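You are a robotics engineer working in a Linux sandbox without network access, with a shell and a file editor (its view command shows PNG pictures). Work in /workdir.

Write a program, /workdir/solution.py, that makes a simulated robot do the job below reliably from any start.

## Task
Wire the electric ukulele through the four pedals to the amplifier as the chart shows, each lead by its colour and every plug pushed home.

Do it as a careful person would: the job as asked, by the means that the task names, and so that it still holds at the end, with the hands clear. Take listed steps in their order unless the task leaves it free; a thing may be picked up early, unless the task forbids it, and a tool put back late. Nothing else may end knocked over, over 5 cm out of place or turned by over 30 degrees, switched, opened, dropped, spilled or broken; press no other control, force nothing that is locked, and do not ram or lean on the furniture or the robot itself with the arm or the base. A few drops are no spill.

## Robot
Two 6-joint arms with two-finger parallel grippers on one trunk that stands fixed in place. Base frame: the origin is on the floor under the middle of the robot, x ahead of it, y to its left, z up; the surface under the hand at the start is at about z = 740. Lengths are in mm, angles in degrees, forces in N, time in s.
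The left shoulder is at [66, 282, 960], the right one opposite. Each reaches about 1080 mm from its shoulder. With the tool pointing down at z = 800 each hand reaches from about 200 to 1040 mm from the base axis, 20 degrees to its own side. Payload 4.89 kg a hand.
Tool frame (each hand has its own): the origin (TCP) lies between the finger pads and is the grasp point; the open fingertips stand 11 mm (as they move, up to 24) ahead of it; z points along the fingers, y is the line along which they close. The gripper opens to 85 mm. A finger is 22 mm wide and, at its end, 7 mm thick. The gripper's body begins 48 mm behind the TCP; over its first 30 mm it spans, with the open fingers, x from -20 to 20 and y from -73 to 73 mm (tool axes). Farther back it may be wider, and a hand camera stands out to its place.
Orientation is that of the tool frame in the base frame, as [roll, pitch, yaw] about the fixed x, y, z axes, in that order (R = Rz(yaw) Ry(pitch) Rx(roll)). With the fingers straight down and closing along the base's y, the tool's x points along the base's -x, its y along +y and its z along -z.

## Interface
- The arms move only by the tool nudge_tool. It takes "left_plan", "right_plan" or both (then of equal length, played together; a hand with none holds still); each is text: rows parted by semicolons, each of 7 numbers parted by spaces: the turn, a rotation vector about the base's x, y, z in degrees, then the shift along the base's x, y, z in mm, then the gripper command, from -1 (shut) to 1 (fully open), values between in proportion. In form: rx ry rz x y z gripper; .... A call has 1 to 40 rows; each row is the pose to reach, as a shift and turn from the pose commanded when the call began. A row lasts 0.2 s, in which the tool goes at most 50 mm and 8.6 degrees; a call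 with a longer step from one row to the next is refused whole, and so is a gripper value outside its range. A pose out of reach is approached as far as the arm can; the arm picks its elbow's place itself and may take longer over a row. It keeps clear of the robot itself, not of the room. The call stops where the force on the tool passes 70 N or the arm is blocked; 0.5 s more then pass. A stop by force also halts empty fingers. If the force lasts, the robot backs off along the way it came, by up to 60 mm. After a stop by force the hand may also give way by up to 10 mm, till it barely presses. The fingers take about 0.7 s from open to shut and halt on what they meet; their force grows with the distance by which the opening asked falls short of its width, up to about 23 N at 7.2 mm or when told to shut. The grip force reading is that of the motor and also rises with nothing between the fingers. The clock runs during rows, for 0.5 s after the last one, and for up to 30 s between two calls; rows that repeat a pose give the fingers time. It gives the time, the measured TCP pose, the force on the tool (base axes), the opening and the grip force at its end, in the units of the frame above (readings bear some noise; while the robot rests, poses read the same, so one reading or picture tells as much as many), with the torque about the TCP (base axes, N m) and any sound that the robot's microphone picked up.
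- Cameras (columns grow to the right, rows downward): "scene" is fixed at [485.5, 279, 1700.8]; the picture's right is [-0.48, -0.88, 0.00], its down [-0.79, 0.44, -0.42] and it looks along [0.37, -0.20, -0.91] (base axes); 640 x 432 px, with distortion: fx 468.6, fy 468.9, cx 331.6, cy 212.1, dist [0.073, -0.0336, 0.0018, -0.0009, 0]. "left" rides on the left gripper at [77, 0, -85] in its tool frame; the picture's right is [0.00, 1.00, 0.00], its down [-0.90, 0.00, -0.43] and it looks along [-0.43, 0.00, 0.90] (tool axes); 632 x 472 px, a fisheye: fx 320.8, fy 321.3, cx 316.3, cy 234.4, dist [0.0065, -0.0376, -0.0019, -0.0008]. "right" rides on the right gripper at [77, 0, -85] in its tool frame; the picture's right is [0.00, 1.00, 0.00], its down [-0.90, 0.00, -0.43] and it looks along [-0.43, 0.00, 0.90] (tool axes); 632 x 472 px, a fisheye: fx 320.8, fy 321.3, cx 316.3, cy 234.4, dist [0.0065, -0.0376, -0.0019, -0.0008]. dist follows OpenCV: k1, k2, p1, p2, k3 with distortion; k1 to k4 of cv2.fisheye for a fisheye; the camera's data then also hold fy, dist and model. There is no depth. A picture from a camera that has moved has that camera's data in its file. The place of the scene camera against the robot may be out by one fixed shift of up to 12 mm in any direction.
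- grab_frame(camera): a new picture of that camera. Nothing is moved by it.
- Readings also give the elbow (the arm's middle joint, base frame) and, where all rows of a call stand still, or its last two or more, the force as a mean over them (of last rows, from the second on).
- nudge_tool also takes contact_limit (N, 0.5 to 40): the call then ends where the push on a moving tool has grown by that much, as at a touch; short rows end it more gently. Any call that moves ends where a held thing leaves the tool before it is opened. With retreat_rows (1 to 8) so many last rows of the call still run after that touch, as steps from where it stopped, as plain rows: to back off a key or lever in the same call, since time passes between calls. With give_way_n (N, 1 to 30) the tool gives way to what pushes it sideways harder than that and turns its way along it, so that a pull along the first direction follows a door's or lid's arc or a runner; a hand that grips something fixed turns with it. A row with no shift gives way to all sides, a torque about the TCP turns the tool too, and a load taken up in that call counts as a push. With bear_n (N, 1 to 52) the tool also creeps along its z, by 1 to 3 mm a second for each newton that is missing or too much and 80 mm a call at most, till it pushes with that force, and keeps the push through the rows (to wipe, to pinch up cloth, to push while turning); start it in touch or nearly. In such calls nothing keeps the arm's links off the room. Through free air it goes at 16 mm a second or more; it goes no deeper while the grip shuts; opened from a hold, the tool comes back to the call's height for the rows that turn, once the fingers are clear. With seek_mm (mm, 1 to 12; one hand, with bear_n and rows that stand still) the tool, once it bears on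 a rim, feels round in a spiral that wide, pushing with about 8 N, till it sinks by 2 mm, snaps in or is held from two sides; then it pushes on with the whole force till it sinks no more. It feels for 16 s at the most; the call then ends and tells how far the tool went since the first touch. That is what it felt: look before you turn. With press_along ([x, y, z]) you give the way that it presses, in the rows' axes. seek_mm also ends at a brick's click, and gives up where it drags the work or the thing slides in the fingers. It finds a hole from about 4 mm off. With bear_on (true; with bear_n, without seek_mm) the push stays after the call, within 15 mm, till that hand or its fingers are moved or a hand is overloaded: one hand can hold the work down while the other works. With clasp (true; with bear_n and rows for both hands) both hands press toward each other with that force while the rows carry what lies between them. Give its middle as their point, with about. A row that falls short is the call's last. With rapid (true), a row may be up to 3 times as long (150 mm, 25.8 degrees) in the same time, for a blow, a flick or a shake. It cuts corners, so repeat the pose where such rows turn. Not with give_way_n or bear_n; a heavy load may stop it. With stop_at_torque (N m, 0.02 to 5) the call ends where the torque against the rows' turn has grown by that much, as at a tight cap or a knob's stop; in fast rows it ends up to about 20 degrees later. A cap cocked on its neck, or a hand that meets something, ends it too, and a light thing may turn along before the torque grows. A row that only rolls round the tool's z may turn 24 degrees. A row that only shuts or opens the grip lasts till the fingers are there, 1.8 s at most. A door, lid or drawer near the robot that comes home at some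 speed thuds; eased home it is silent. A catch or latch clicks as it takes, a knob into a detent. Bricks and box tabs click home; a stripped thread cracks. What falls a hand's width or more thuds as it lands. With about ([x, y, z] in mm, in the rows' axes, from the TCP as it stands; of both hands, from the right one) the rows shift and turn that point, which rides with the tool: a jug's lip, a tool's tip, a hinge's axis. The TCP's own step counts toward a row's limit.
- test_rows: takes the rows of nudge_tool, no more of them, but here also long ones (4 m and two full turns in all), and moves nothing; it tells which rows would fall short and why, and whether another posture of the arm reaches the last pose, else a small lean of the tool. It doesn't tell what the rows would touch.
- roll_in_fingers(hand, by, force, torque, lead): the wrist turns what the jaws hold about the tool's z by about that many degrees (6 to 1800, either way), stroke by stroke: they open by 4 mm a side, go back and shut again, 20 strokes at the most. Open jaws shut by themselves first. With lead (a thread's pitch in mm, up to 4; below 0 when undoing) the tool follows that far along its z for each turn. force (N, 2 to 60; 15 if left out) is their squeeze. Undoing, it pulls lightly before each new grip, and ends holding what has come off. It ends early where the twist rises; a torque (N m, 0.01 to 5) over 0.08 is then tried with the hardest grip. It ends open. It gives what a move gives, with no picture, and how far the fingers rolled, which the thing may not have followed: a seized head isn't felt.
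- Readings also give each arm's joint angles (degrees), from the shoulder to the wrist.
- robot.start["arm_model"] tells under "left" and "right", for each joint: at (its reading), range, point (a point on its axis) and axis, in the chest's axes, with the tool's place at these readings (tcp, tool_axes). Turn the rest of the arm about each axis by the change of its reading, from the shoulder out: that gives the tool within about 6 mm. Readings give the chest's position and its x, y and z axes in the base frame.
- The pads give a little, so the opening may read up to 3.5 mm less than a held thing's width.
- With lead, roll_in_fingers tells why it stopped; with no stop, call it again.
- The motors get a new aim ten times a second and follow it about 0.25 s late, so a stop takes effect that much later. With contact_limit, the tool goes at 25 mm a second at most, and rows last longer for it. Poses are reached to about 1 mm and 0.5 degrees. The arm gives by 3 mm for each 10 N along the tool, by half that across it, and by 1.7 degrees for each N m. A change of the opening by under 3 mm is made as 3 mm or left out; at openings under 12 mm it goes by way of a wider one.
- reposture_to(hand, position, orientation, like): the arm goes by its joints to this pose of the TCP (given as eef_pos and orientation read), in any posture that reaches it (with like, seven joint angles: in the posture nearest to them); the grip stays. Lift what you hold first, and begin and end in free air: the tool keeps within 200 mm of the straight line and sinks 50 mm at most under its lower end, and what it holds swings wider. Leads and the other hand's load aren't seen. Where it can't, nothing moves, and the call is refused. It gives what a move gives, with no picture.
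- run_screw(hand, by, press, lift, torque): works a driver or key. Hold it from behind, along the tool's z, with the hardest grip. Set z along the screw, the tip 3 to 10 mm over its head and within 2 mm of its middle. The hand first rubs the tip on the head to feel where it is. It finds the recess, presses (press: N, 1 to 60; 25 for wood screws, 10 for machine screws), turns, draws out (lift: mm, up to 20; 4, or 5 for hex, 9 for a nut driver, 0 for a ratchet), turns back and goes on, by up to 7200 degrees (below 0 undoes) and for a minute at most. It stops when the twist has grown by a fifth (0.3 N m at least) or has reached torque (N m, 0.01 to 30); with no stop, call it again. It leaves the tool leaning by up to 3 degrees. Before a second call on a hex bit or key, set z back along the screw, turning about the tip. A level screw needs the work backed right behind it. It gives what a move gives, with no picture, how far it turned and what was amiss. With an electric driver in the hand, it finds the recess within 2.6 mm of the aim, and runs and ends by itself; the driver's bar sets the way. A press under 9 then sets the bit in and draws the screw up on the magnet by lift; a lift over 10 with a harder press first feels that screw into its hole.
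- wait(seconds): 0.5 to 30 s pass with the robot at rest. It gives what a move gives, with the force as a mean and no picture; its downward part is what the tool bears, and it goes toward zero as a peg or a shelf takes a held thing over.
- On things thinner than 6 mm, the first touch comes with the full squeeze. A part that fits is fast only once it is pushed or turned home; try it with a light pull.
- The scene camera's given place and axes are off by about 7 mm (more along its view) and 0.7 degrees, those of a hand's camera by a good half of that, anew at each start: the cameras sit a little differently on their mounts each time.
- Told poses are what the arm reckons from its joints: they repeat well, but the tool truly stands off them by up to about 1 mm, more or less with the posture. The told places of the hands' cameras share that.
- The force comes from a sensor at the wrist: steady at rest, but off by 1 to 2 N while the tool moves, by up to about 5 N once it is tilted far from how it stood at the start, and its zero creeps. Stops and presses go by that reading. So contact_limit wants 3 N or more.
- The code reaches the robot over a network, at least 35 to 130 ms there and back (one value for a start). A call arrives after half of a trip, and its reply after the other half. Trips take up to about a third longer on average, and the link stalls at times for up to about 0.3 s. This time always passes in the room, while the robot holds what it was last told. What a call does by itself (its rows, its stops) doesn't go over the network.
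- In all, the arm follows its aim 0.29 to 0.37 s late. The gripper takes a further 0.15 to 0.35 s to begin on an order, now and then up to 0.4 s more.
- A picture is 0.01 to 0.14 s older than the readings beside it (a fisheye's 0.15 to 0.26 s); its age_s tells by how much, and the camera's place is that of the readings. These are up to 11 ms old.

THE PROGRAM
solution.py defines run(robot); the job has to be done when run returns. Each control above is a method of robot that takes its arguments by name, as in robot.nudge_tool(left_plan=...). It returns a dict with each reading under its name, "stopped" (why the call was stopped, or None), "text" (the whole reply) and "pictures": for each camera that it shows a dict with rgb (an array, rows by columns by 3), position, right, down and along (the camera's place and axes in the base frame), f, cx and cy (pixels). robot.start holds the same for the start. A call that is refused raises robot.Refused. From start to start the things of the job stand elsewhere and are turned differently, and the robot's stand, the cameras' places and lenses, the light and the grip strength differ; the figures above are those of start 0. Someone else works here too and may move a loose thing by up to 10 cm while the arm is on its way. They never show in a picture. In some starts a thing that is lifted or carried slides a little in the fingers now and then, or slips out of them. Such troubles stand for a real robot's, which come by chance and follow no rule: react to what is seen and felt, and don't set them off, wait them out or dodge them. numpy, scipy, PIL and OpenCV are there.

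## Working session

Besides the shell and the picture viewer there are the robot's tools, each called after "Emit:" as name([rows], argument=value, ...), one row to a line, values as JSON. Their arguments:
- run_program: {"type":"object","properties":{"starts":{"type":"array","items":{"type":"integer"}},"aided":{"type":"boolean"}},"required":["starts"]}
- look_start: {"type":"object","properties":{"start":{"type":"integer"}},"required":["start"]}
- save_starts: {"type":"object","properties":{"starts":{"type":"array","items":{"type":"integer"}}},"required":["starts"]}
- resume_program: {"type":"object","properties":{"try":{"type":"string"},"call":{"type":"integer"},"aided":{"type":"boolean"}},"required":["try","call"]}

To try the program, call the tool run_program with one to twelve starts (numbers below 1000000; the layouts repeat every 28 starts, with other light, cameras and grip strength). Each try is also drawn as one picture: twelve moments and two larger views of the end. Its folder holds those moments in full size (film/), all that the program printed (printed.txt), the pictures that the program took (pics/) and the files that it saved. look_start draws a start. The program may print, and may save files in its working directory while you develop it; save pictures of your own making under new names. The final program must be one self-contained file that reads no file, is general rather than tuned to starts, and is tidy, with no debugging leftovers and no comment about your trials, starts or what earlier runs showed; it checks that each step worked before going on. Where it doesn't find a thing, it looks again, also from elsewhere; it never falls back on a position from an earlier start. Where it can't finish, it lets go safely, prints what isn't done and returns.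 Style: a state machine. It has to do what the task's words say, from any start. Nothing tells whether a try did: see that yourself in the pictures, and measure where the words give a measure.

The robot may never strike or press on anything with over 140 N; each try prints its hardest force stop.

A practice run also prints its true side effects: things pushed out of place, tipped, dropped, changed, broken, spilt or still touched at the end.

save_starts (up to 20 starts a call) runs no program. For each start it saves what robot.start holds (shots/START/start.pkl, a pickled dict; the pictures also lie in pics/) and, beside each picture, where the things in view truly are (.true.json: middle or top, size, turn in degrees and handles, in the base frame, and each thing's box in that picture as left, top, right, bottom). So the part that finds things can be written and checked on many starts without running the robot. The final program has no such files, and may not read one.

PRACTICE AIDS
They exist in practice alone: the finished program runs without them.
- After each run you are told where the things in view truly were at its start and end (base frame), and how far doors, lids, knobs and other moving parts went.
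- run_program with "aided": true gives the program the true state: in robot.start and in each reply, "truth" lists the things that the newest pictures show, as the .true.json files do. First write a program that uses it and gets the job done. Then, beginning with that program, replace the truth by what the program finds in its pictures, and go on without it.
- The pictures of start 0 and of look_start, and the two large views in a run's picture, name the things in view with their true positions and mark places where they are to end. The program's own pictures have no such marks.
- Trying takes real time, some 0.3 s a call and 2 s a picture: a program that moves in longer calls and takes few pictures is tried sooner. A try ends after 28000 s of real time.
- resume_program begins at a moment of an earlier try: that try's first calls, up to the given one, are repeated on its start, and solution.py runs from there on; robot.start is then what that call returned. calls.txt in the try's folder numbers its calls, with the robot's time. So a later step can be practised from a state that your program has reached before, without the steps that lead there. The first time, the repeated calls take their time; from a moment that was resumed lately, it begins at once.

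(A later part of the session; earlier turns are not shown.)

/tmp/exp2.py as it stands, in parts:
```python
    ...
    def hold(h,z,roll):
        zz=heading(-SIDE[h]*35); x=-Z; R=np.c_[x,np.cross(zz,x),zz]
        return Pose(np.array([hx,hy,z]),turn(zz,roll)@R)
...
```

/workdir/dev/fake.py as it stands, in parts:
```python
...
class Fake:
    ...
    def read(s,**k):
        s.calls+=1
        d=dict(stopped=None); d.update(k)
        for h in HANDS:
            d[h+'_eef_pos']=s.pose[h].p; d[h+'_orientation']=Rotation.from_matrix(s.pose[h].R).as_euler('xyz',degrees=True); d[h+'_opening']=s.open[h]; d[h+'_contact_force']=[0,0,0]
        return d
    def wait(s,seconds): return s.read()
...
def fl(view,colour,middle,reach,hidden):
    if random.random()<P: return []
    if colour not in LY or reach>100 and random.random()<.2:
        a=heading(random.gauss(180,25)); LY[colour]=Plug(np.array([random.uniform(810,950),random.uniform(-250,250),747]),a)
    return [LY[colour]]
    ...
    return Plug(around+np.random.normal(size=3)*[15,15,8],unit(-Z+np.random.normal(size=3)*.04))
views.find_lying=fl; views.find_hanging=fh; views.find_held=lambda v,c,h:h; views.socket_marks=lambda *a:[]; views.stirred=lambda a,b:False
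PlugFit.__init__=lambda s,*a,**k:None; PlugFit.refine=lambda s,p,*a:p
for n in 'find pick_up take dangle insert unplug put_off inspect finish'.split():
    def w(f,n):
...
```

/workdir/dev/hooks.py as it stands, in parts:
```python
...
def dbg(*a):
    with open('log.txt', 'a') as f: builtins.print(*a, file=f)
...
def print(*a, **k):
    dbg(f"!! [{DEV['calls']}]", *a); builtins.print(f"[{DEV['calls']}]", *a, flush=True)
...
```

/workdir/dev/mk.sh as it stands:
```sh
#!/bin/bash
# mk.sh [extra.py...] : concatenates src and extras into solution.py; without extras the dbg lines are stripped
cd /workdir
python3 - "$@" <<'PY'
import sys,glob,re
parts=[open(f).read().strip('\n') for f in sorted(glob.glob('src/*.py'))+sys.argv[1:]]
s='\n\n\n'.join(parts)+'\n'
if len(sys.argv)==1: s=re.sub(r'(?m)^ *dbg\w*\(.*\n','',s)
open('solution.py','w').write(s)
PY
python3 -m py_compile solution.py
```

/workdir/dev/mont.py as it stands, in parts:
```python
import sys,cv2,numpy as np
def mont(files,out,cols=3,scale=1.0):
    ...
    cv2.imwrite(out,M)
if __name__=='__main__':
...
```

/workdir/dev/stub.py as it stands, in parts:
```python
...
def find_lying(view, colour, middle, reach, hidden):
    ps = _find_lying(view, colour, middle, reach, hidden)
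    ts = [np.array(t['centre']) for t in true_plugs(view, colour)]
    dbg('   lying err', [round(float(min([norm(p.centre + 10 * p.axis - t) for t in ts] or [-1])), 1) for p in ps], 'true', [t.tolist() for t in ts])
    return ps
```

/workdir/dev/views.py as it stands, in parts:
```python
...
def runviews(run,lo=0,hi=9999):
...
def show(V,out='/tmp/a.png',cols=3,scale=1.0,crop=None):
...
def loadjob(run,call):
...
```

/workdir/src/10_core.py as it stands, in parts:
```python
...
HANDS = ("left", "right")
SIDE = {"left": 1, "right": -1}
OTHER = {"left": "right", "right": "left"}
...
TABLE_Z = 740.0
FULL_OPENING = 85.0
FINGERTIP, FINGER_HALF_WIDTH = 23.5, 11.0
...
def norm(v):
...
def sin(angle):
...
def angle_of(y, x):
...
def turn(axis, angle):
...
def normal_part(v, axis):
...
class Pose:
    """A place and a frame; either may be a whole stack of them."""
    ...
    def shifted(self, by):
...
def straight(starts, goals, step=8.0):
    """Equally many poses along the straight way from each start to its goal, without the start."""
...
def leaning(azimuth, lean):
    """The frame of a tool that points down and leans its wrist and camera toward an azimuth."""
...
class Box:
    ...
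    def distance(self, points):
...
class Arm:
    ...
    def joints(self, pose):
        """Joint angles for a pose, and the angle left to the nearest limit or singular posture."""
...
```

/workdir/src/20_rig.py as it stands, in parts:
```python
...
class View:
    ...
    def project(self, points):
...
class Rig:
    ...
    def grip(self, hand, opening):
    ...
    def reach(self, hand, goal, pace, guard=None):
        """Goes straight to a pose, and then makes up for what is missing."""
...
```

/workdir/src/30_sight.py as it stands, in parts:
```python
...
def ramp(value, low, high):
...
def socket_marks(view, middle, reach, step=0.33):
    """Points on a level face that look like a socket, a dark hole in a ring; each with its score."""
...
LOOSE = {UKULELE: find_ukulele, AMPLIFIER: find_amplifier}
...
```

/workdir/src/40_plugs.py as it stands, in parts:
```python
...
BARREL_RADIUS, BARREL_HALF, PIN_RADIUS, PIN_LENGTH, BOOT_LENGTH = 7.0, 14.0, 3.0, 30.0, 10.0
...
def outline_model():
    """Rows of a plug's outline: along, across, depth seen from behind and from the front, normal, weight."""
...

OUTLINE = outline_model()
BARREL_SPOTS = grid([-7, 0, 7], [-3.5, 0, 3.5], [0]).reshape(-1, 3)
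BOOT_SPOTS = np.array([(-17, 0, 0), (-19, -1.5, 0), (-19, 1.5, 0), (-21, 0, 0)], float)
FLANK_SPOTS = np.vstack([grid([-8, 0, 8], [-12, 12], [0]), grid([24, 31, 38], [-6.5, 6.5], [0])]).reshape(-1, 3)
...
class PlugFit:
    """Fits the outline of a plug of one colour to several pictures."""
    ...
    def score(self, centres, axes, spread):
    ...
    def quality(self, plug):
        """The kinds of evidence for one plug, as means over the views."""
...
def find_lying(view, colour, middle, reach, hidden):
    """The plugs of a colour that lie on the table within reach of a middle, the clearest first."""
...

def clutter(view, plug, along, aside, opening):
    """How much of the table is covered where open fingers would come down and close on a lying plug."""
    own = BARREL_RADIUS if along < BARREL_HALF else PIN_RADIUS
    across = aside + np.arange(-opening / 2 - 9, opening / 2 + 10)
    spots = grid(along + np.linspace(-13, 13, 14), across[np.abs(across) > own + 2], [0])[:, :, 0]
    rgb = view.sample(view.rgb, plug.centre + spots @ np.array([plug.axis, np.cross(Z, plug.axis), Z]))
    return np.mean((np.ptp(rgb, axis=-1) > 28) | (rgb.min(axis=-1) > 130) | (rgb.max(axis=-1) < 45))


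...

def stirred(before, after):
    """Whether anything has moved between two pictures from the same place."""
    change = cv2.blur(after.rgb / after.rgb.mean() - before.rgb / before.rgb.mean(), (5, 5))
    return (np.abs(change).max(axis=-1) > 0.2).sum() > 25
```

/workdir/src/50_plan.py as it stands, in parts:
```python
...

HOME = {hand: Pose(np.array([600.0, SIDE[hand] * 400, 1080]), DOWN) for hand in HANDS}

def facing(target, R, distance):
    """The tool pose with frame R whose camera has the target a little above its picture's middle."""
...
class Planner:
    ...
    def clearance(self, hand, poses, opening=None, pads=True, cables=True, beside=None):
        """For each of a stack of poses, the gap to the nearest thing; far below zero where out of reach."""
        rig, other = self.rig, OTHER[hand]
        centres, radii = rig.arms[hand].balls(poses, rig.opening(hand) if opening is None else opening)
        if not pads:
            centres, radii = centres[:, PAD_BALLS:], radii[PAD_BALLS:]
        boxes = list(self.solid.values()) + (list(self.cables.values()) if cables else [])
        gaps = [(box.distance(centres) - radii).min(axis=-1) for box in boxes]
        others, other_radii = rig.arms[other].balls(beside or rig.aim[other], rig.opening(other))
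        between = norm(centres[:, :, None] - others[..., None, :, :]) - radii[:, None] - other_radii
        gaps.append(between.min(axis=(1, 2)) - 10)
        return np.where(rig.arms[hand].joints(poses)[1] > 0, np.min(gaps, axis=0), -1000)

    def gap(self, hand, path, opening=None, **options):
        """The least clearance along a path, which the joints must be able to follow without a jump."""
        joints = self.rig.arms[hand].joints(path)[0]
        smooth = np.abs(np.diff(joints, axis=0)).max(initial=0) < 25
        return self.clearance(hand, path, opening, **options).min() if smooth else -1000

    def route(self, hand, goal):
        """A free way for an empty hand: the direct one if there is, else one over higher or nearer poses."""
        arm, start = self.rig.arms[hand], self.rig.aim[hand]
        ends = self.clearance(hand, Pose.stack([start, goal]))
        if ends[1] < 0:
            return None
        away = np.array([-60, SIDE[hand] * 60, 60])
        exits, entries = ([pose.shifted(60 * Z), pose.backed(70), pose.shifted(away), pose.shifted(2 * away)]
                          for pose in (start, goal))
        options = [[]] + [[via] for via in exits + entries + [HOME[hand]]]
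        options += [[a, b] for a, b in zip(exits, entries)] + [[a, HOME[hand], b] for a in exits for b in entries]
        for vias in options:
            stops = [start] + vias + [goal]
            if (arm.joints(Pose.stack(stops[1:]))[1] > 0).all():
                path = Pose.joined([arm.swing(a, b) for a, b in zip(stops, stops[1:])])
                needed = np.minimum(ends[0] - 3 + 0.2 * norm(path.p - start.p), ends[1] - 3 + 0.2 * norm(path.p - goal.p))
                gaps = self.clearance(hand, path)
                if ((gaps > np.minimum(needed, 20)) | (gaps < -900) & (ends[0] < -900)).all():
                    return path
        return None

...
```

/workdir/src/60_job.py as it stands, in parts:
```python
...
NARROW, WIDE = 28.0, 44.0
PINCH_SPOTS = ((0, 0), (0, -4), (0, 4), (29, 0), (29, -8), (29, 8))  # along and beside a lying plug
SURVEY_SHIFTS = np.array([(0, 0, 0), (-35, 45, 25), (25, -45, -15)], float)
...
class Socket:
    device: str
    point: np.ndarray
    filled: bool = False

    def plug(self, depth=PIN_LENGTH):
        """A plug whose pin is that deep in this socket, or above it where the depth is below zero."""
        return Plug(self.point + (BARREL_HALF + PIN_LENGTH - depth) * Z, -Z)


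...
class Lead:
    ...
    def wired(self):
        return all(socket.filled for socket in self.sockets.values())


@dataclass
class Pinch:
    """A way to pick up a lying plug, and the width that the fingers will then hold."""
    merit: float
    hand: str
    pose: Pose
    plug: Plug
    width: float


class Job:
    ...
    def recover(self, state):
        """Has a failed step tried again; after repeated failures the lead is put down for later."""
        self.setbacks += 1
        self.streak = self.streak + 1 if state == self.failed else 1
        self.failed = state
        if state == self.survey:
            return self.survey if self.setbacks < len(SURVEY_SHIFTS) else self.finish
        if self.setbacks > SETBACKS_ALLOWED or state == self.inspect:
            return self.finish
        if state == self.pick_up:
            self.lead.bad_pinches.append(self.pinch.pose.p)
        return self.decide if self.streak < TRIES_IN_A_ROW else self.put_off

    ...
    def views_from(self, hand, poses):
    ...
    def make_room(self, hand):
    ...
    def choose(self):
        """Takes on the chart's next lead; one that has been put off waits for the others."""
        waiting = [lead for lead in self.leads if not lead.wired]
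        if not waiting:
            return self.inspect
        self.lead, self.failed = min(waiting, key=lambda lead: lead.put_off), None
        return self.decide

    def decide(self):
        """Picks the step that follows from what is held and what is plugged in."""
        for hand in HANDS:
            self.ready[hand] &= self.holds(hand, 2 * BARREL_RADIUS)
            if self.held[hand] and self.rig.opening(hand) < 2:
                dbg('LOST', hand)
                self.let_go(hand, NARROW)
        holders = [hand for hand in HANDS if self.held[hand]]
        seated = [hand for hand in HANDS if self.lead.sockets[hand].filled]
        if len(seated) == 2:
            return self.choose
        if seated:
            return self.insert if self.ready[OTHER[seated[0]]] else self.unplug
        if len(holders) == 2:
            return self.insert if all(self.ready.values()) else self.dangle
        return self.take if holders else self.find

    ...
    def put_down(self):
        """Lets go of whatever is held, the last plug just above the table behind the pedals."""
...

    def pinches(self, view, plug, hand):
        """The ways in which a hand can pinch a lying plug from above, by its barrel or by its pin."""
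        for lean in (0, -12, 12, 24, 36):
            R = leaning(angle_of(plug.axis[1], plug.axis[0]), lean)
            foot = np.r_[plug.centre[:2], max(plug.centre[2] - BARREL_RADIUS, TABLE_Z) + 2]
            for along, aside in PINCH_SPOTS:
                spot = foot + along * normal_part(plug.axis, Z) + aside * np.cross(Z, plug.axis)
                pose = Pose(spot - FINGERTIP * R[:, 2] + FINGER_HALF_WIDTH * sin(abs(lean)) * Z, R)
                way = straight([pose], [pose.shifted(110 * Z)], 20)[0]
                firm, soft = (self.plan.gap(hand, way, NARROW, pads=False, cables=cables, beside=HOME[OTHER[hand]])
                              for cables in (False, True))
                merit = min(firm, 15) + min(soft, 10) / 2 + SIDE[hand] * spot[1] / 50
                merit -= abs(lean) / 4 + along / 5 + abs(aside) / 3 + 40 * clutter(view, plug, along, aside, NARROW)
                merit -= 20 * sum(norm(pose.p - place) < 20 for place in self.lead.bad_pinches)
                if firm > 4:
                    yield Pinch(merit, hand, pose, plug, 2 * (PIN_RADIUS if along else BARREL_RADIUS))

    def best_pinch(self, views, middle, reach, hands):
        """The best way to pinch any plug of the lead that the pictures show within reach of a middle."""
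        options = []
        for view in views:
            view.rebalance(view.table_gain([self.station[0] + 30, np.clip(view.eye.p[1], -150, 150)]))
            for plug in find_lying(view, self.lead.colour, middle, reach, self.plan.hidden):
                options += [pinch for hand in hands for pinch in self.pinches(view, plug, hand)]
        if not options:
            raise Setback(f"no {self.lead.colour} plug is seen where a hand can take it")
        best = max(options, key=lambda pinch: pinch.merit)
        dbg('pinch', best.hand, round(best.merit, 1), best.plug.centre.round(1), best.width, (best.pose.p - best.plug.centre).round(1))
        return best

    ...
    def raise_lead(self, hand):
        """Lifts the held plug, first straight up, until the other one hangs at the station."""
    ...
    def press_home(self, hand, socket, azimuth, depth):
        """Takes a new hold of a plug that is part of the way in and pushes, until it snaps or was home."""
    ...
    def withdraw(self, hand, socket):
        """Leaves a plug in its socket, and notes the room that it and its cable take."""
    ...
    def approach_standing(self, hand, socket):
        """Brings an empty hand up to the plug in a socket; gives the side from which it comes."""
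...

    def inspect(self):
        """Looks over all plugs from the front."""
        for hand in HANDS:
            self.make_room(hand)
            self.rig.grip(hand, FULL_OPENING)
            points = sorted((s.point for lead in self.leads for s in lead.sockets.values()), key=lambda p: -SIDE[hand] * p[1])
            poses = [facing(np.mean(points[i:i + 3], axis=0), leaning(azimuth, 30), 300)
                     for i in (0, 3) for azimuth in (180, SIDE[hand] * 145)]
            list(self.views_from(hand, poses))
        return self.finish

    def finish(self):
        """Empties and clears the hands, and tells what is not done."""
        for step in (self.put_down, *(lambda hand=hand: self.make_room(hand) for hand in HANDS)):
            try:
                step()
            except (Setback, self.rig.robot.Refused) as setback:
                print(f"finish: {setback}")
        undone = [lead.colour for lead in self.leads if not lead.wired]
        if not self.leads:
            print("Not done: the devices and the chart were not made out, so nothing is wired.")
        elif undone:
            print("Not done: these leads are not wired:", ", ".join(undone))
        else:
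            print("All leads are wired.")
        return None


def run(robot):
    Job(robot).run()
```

```bash
cd /workdir; python3 - <<'E'
p='src/50_plan.py'; s=open(p).read()
s=s.replace('''        return np.where(rig.arms[hand].joints(poses)[1] > 0, np.min(gaps, axis=0), -1000)
''','''        least_spare = min(0, rig.arms[hand].joints(rig.aim[hand])[1] - 1)
        return np.where(rig.arms[hand].joints(poses)[1] > least_spare, np.min(gaps, axis=0), OUT_OF_REACH)
''').replace("if smooth else -1000","if smooth else OUT_OF_REACH").replace('''                gaps = self.clearance(hand, path)
                if ((gaps > np.minimum(needed, 20)) | (gaps < -900) & (ends[0] < -900)).all():
''','''                if (self.clearance(hand, path) > np.minimum(needed, 20)).all():
''').replace('''HOME = {''','''OUT_OF_REACH = -1000.0
HOME = {''').replace("the gap to the nearest thing; far below zero where out of reach.","the gap to the nearest thing, or OUT_OF_REACH.")
open(p,'w').write(s)
E
cat > /tmp/x3.py <<'E'
from views import *
np.set_printoptions(suppress=True,linewidth=200)
ims=[]
for run in ['017_start%d'%s for s in (0,10,26,34,39,43)]:
    j=loadjob(run,9999); V=[v for v in runviews(run,380) if v.state=='inspect']; print(run,len(V))
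    for lead in j.leads:
        out=[]
        for h,s in lead.sockets.items():
            W=[v for v in V if norm(v.project(s.plug().centre)-v.centre)<230 and norm(v.eye.p-s.point)<380]
            f=PlugFit(W,lead.colour); p0=s.plug()
            zs=np.arange(-4,32,0.5); C=p0.centre+zs[:,None]*Z; sc=f.score(C,np.tile(-Z,(len(zs),1)),0.8)
            q=f.quality(p0); m=max([0]+[sc_ for v in W for _,sc_ in socket_marks(v,s.point,3)])
            out.append(f"n={len(W)} dz={zs[sc.argmax()]:.1f} sc={sc.max():.2f} q={q.round(2)} hole={m:.2f}")
        print(f'  {lead.colour:6}',' | '.join(out))
    if run.endswith('t34'): show(V[::2],cols=2,scale=1.0)
E
dev/py /tmp/x3.py
```

```text
017_start0 8
  red    n=2 dz=-1.5 sc=0.75 q=[0.2  1.   0.92 0.96] hole=0.00 | n=3 dz=-1.0 sc=1.00 q=[0.43 1.   0.96 0.  ] hole=0.00
  yellow n=5 dz=-0.5 sc=0.98 q=[0.42 1.   0.96 0.  ] hole=0.00 | n=5 dz=-1.5 sc=0.88 q=[0.34 0.91 0.88 0.  ] hole=0.00
  green  n=6 dz=0.0 sc=0.94 q=[0.4  0.94 1.   0.  ] hole=0.00 | n=5 dz=-0.5 sc=0.94 q=[0.45 0.77 0.99 0.  ] hole=0.00
  blue   n=5 dz=-0.5 sc=0.95 q=[0.39 1.   0.99 0.  ] hole=0.00 | n=5 dz=-0.5 sc=0.95 q=[0.39 1.   0.97 0.  ] hole=0.00
  white  n=3 dz=-0.5 sc=1.00 q=[0.45 1.   0.95 0.32] hole=0.00 | n=2 dz=-1.0 sc=1.07 q=[0.49 1.   0.96 0.49] hole=0.00
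017_start10 8
  red    n=2 dz=-2.0 sc=0.78 q=[0.23 1.   0.73 0.97] hole=0.00 | n=3 dz=-2.5 sc=0.92 q=[0.38 0.96 0.65 0.  ] hole=0.00
  yellow n=5 dz=-1.0 sc=0.96 q=[0.42 0.99 0.9  0.  ] hole=0.43 | n=5 dz=-1.5 sc=0.81 q=[0.31 0.9  0.78 0.01] hole=0.00
  green  n=5 dz=-0.5 sc=0.90 q=[0.39 0.85 0.98 0.01] hole=0.00 | n=5 dz=-0.5 sc=0.91 q=[0.4  0.84 0.95 0.  ] hole=0.00
  blue   n=5 dz=-0.5 sc=0.84 q=[0.37 0.76 0.95 0.  ] hole=0.00 | n=5 dz=-1.0 sc=0.93 q=[0.38 1.   0.93 0.  ] hole=0.00
  white  n=3 dz=-1.5 sc=0.99 q=[0.45 1.   0.85 0.35] hole=0.00 | n=2 dz=-1.0 sc=1.10 q=[0.52 1.   0.93 0.5 ] hole=0.00
017_start26 8
  red    n=2 dz=-1.0 sc=0.82 q=[0.25 1.   0.94 0.96] hole=0.00 | n=3 dz=-1.5 sc=1.00 q=[0.42 1.   0.93 0.  ] hole=0.00
  yellow n=5 dz=-0.5 sc=1.04 q=[0.48 1.   0.98 0.  ] hole=0.00 | n=5 dz=-1.0 sc=0.77 q=[0.31 0.83 0.69 0.01] hole=0.00
  green  n=5 dz=-0.5 sc=0.92 q=[0.4  1.   0.82 0.01] hole=0.00 | n=5 dz=-1.0 sc=0.93 q=[0.42 0.82 0.97 0.05] hole=0.00
  blue   n=5 dz=-1.5 sc=0.96 q=[0.39 0.98 0.95 0.04] hole=0.00 | n=5 dz=-1.5 sc=0.94 q=[0.37 1.   0.89 0.  ] hole=0.00
  white  n=3 dz=-1.5 sc=1.00 q=[0.43 1.   0.92 0.4 ] hole=0.00 | n=2 dz=-2.0 sc=1.08 q=[0.47 1.   0.76 0.44] hole=0.00
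017_start34 8
  red    n=2 dz=-3.0 sc=0.77 q=[0.18 1.   0.73 0.98] hole=0.00 | n=3 dz=-2.5 sc=1.01 q=[0.36 1.   0.79 0.  ] hole=0.00
  yellow n=5 dz=-1.5 sc=1.02 q=[0.44 1.   0.89 0.  ] hole=0.00 | n=5 dz=-2.0 sc=0.86 q=[0.31 0.93 0.82 0.  ] hole=0.00
  green  n=5 dz=-1.0 sc=0.95 q=[0.39 0.98 0.97 0.  ] hole=0.00 | n=5 dz=-1.0 sc=0.93 q=[0.41 0.83 0.98 0.  ] hole=0.00
  blue   n=5 dz=-1.0 sc=0.96 q=[0.4  1.   0.96 0.  ] hole=0.00 | n=5 dz=-1.0 sc=0.91 q=[0.35 1.   0.96 0.  ] hole=0.00
  white  n=3 dz=1.0 sc=0.89 q=[0.36 1.   0.86 0.24] hole=0.00 | n=2 dz=0.0 sc=0.98 q=[0.44 1.   0.92 0.41] hole=0.00
017_start39 8
  red    n=2 dz=-1.5 sc=0.79 q=[0.24 1.   0.83 0.98] hole=0.37 | n=3 dz=-1.5 sc=0.91 q=[0.38 0.96 0.81 0.01] hole=0.00
  yellow n=5 dz=-0.5 sc=0.98 q=[0.43 1.   0.93 0.  ] hole=0.38 | n=5 dz=-1.5 sc=0.82 q=[0.32 0.95 0.71 0.06] hole=0.00
  green  n=5 dz=-0.5 sc=0.87 q=[0.38 0.81 0.95 0.04] hole=0.00 | n=5 dz=-0.5 sc=0.94 q=[0.42 0.85 0.97 0.  ] hole=0.00
  blue   n=5 dz=-0.5 sc=0.85 q=[0.38 0.73 0.98 0.  ] hole=0.00 | n=5 dz=-1.0 sc=0.93 q=[0.38 1.   0.95 0.  ] hole=0.00
  white  n=3 dz=0.0 sc=1.08 q=[0.53 1.   0.97 0.34] hole=0.00 | n=2 dz=-1.0 sc=1.13 q=[0.55 1.   0.91 0.47] hole=0.00
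017_start43 8
  red    n=2 dz=-1.0 sc=0.83 q=[0.27 1.   0.95 0.96] hole=0.00 | n=3 dz=-1.0 sc=1.05 q=[0.49 1.   0.96 0.  ] hole=0.00
  yellow n=5 dz=-1.0 sc=1.01 q=[0.46 1.   0.94 0.  ] hole=0.00 | n=5 dz=-1.5 sc=0.79 q=[0.32 0.94 0.61 0.06] hole=0.00
  green  n=5 dz=-1.0 sc=0.90 q=[0.4  0.81 0.98 0.  ] hole=0.00 | n=5 dz=-1.0 sc=0.88 q=[0.39 0.83 0.89 0.  ] hole=0.00
  blue   n=5 dz=-1.0 sc=0.85 q=[0.38 0.72 0.95 0.  ] hole=0.00 | n=5 dz=-1.5 sc=0.85 q=[0.36 0.8  0.93 0.  ] hole=0.00
  white  n=3 dz=-1.0 sc=0.93 q=[0.38 1.   0.84 0.43] hole=0.00 | n=2 dz=-1.5 sc=1.05 q=[0.46 1.   0.85 0.41] hole=0.00
```

View /tmp/a.png

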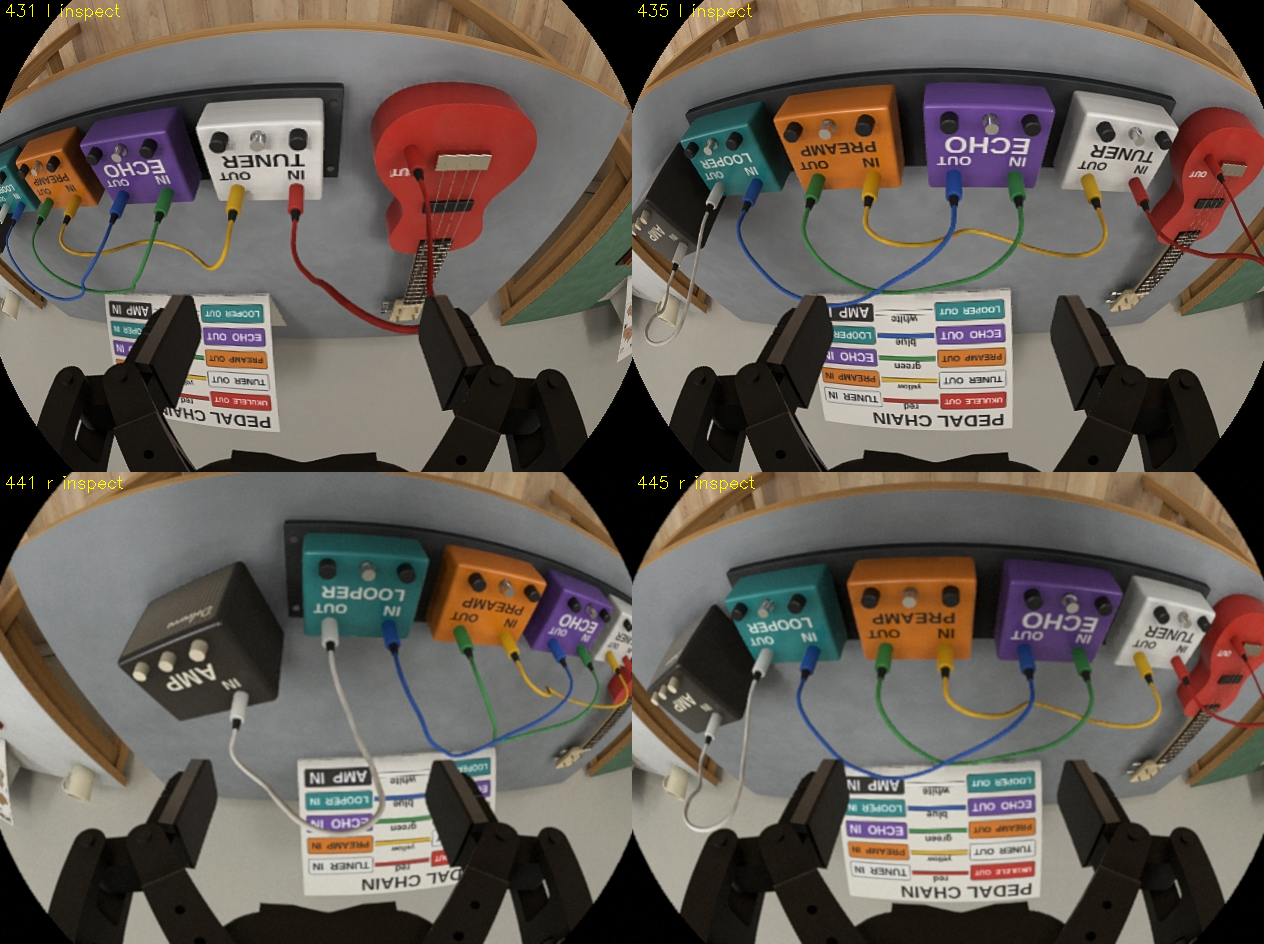

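```bash
cd /workdir; python3 - <<'E'
p='src/40_plugs.py'; s=open(p).read()
s=s.replace('''def clutter(view''','''def room_among(plugs, spot, axis, opening):
    """The gap between lying plugs and the space in which open fingers come down on a spot and close."""
    jaws = Box(Pose(spot, turn(Z, angle_of(axis[1], axis[0]))), np.array([FINGER_HALF_WIDTH, opening / 2 + 7, 30]))
    along, radii = PLUG_BALLS.T
    return min([(jaws.distance(plug.centre + along[:, None] * plug.axis) - radii).min() for plug in plugs], default=np.inf)


def clutter(view''')
s=s.replace('''OUTLINE = outline_model()
''','''OUTLINE = outline_model()
PLUG_BALLS = np.array([(-19, 4), (-9, 7), (0, 7), (9, 7), (19, 3), (26, 3), (33, 3), (40, 3)])  # along, radius
''')
s=s.replace('''def stirred(''','''def stand_out(views, colour, seated, point):
    """By how much the plug in the socket at a point is seen to stand above its seat; infinite where the hole is bare."""
    views = [view for view in views
             if norm(view.project(seated.centre) - view.centre) < 230 and norm(view.eye.p - point) < 380]
    if not views:
        return 0.0
    heights = np.arange(-4, PIN_LENGTH, 0.5)
    scores = PlugFit(views, colour).score(seated.centre + heights[:, None] * Z, np.tile(-Z, (len(heights), 1)), 0.8)
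    bare = any(score > 0.7 for view in views for _, score in socket_marks(view, point, 3))
    dbg('stand_out', colour, heights[scores.argmax()], scores.max().round(2), bare)
    if scores.max() > 0.7:
        return heights[scores.argmax()]
    return np.inf if bare else 0.0


def stirred(''')
open(p,'w').write(s)

p='src/60_job.py'; s=open(p).read()
s=s.replace("(29, 0), (29, -8), (29, 8))","(32, 0), (32, -8), (32, 8))")
s=s.replace('''    filled: bool = False

''','''    filled: bool = False
    proud: float = 0.0  # by how much its plug has been seen to stand out

''')
s=s.replace('''        return all(socket.filled for socket in self.sockets.values())

''','''        return all(socket.filled for socket in self.sockets.values())

    @property
    def stuck(self):
        """Whether it is plugged into a loose device alone, which a pull on the plug would lift."""
        return [socket.device in LOOSE for socket in self.sockets.values() if socket.filled] == [True]

''')
s=s.replace("if not lead.wired]\n        if not waiting:","if not lead.wired and not lead.stuck]\n        if not waiting:")
s=s.replace('''        if len(seated) == 2:
            return self.choose
''','''        if self.lead.wired or self.lead.stuck and not self.ready[OTHER[seated[0]]]:
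            self.put_down()
            return self.choose
''')
s=s.replace('''    def pinches(self, view, plug, hand):
        """The ways in which a hand can pinch a lying plug from above, by its barrel or by its pin."""
        for lean in (0, -12, 12, 24, 36):
            R = leaning(angle_of(plug.axis[1], plug.axis[0]), lean)
            foot = np.r_[plug.centre[:2], max(plug.centre[2] - BARREL_RADIUS, TABLE_Z) + 2]
            for along, aside in PINCH_SPOTS:
                spot = foot + along * normal_part(plug.axis, Z) + aside * np.cross(Z, plug.axis)
                pose = Pose(spot - FINGERTIP * R[:, 2] + FINGER_HALF_WIDTH * sin(abs(lean)) * Z, R)
                way = straight([pose], [pose.shifted(110 * Z)], 20)[0]
                firm, soft = (self.plan.gap(hand, way, NARROW, pads=False, cables=cables, beside=HOME[OTHER[hand]])
                              for cables in (False, True))
                merit = min(firm, 15) + min(soft, 10) / 2 + SIDE[hand] * spot[1] / 50
                merit -= abs(lean) / 4 + along / 5 + abs(aside) / 3 + 40 * clutter(view, plug, along, aside, NARROW)
                merit -= 20 * sum(norm(pose.p - place) < 20 for place in self.lead.bad_pinches)
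                if firm > 4:
                    yield Pinch(merit, hand, pose, plug, 2 * (PIN_RADIUS if along else BARREL_RADIUS))
''','''    def pinches(self, view, plug, hands):
        """The ways in which the hands can pinch a lying plug from above, by its barrel or by its pin."""
        others = [other for lead in self.leads if not lead.wired
                  for other in find_lying(view, lead.colour, plug.centre, 60, self.plan.hidden)
                  if norm(other.centre - plug.centre) > 8]
        foot = np.r_[plug.centre[:2], max(plug.centre[2] - BARREL_RADIUS, TABLE_Z) + 2]
        for along, aside in PINCH_SPOTS:
            spot = foot + along * normal_part(plug.axis, Z) + aside * np.cross(Z, plug.axis)
            drawback = along / 5 + abs(aside) / 3 + 40 * clutter(view, plug, along, aside, NARROW)
            drawback += 30 * ramp(room_among(others, spot, plug.axis, NARROW), 3, -2)
            drawback += 20 * sum(norm(spot - place) < 15 for place in self.lead.bad_pinches)
            for hand, lean in itertools.product(hands, (0, -12, 12, 24, 36)):
                R = leaning(angle_of(plug.axis[1], plug.axis[0]), lean)
                pose = Pose(spot - FINGERTIP * R[:, 2] + FINGER_HALF_WIDTH * sin(abs(lean)) * Z, R)
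                way = straight([pose], [pose.shifted(110 * Z)], 20)[0]
                firm, soft = (self.plan.gap(hand, way, NARROW, pads=False, cables=cables, beside=HOME[OTHER[hand]])
                              for cables in (False, True))
                if firm > 4:
                    merit = min(firm, 15) + min(soft, 10) / 2 + SIDE[hand] * spot[1] / 50 - abs(lean) / 4 - drawback
                    yield Pinch(merit, hand, pose, plug, spot, 2 * (PIN_RADIUS if along else BARREL_RADIUS))
''')
s=s.replace("options += [pinch for hand in hands for pinch in self.pinches(view, plug, hand)]","options += self.pinches(view, plug, hands)")
s=s.replace('''    """A way to pick up a lying plug, and the width that the fingers will then hold."""''','''    """A way to pick up a lying plug: where the fingertips go, and the width that they will hold."""''').replace('''    plug: Plug
    width: float''','''    plug: Plug
    spot: np.ndarray
    width: float''').replace("self.lead.bad_pinches.append(self.pinch.pose.p)","self.lead.bad_pinches.append(self.pinch.spot)")
a=s.index("    def inspect(self):"); b=s.index("    def finish(self):")
s=s[:a]+'''    def inspect(self):
        """Looks over all plugs from the front; one that has come out or stands proud is seen to."""
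        views = []
        points = sorted((socket.point for lead in self.leads for socket in lead.sockets.values()), key=lambda p: -p[1])
        for hand, row in zip(HANDS, (points, points[::-1])):
            self.make_room(hand)
            self.rig.grip(hand, FULL_OPENING)
            views += self.views_from(hand, [facing(np.mean(row[i:i + 3], axis=0), leaning(azimuth, 30), 300)
                                            for i in (0, 3) for azimuth in (180, SIDE[hand] * 145)])
        for lead in self.leads:
            for socket in lead.sockets.values():
                proud = stand_out(views, lead.colour, socket.plug(), socket.point) if socket.filled else 0
                if proud > PIN_LENGTH:
                    self.lead, socket.filled = lead, False
                    return self.decide
                if proud > 2.5 and not socket.proud:
                    self.lead, socket.proud, socket.filled = lead, proud, False
                    return self.reseat
        return self.finish

    def reseat(self):
        """Pushes a plug home again that has been pulled part of the way out."""
        hand, socket = next((hand, socket) for hand, socket in self.lead.sockets.items() if socket.proud and not socket.filled)
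        azimuth = self.approach_standing(hand, socket)
        self.press_home(hand, socket, azimuth, PIN_LENGTH - socket.proud)
        self.withdraw(hand, socket)
        return self.decide

'''+s[b:]
open(p,'w').write(s)
p='dev/hooks.py'; s=open(p).read()
s=s.replace("put_off inspect finish","put_off inspect reseat finish"); open(p,'w').write(s)
p='dev/stub.py'; s=open(p).read()
s=s.replace("    dbg('   lying err'","    if reach != 60: dbg('   lying err'"); open(p,'w').write(s)
p='dev/fake.py'; s=open(p).read()
s=s.replace("views.stirred=","views.stand_out=lambda *a: random.choice([5,np.inf]) if random.random()<P/3 else 0; views.stirred=").replace("put_off inspect finish","put_off inspect reseat finish").replace("    if random.random()<P: return []","    if random.random()<P or reach==60: return []"); open(p,'w').write(s)
E
dev/py fake.py 0.15 12 | grep -v ^015 | tail -32
cat > /tmp/inject.py <<'E'
SEEN = {}
def AT(job, name):
    if not job.lead: return
    c = job.lead.colour; k = (c, name); SEEN[k] = n = SEEN.get(k, 0) + 1; rig = job.rig
    def slip(h):
        dbg('INJECT slip', c, h, name, rig.aim[h].p.round()); rig.grip(h, 24); rig.wait(1); rig.grip(h, 0)
    if name == 'insert' and n == 2 and c in ('red', 'blue'):
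        slip([h for h in HANDS if job.held[h]][0]); return job.decide
    if name == 'take' and n == 1 and c in ('yellow', 'white'):
        h = [h for h in HANDS if job.held[h]][0]; job.raise_lead(h); slip(h); return job.decide
    if name == 'insert' and n == 1 and c == 'green':
        slip(max(HANDS, key=lambda h: rig.aim[h].p[2])); return job.decide
E
dev/mk.sh dev/stub.py /tmp/inject.py dev/hooks.py
```

```text
touch pick_up -2
touch pick_up -2
touch pick_up -2
touch insert -1
touch insert -1
touch insert -1
11 All leads are wiC.
1 Not done: these leads are not wiC: C
75 dangle
4 dangle: * the tool
97 find
12 finish
171 insert
16 insert: * the tool
7 insert: the * hand has missed the C plug
1 insert: the C plug does not find its socket
5 insert: the C plug has slipped in the * hand
21 inspect
97 pick_up
5 pick_up: no C plug is seen where a hand can take it
12 pick_up: the * hand has missed the C plug
4 put_off
3 reseat
2 reseat: the * hand has missed the C plug
217 take
16 take: * the tool
38 take: the * hand has missed the C plug
3 touch insert
3 touch pick_up
15 unplug
2 unplug: the * hand has missed the C plug
Counter({'dangle': 356, 'insert': 294, 'unplug': 245, 'reseat': 206})
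```

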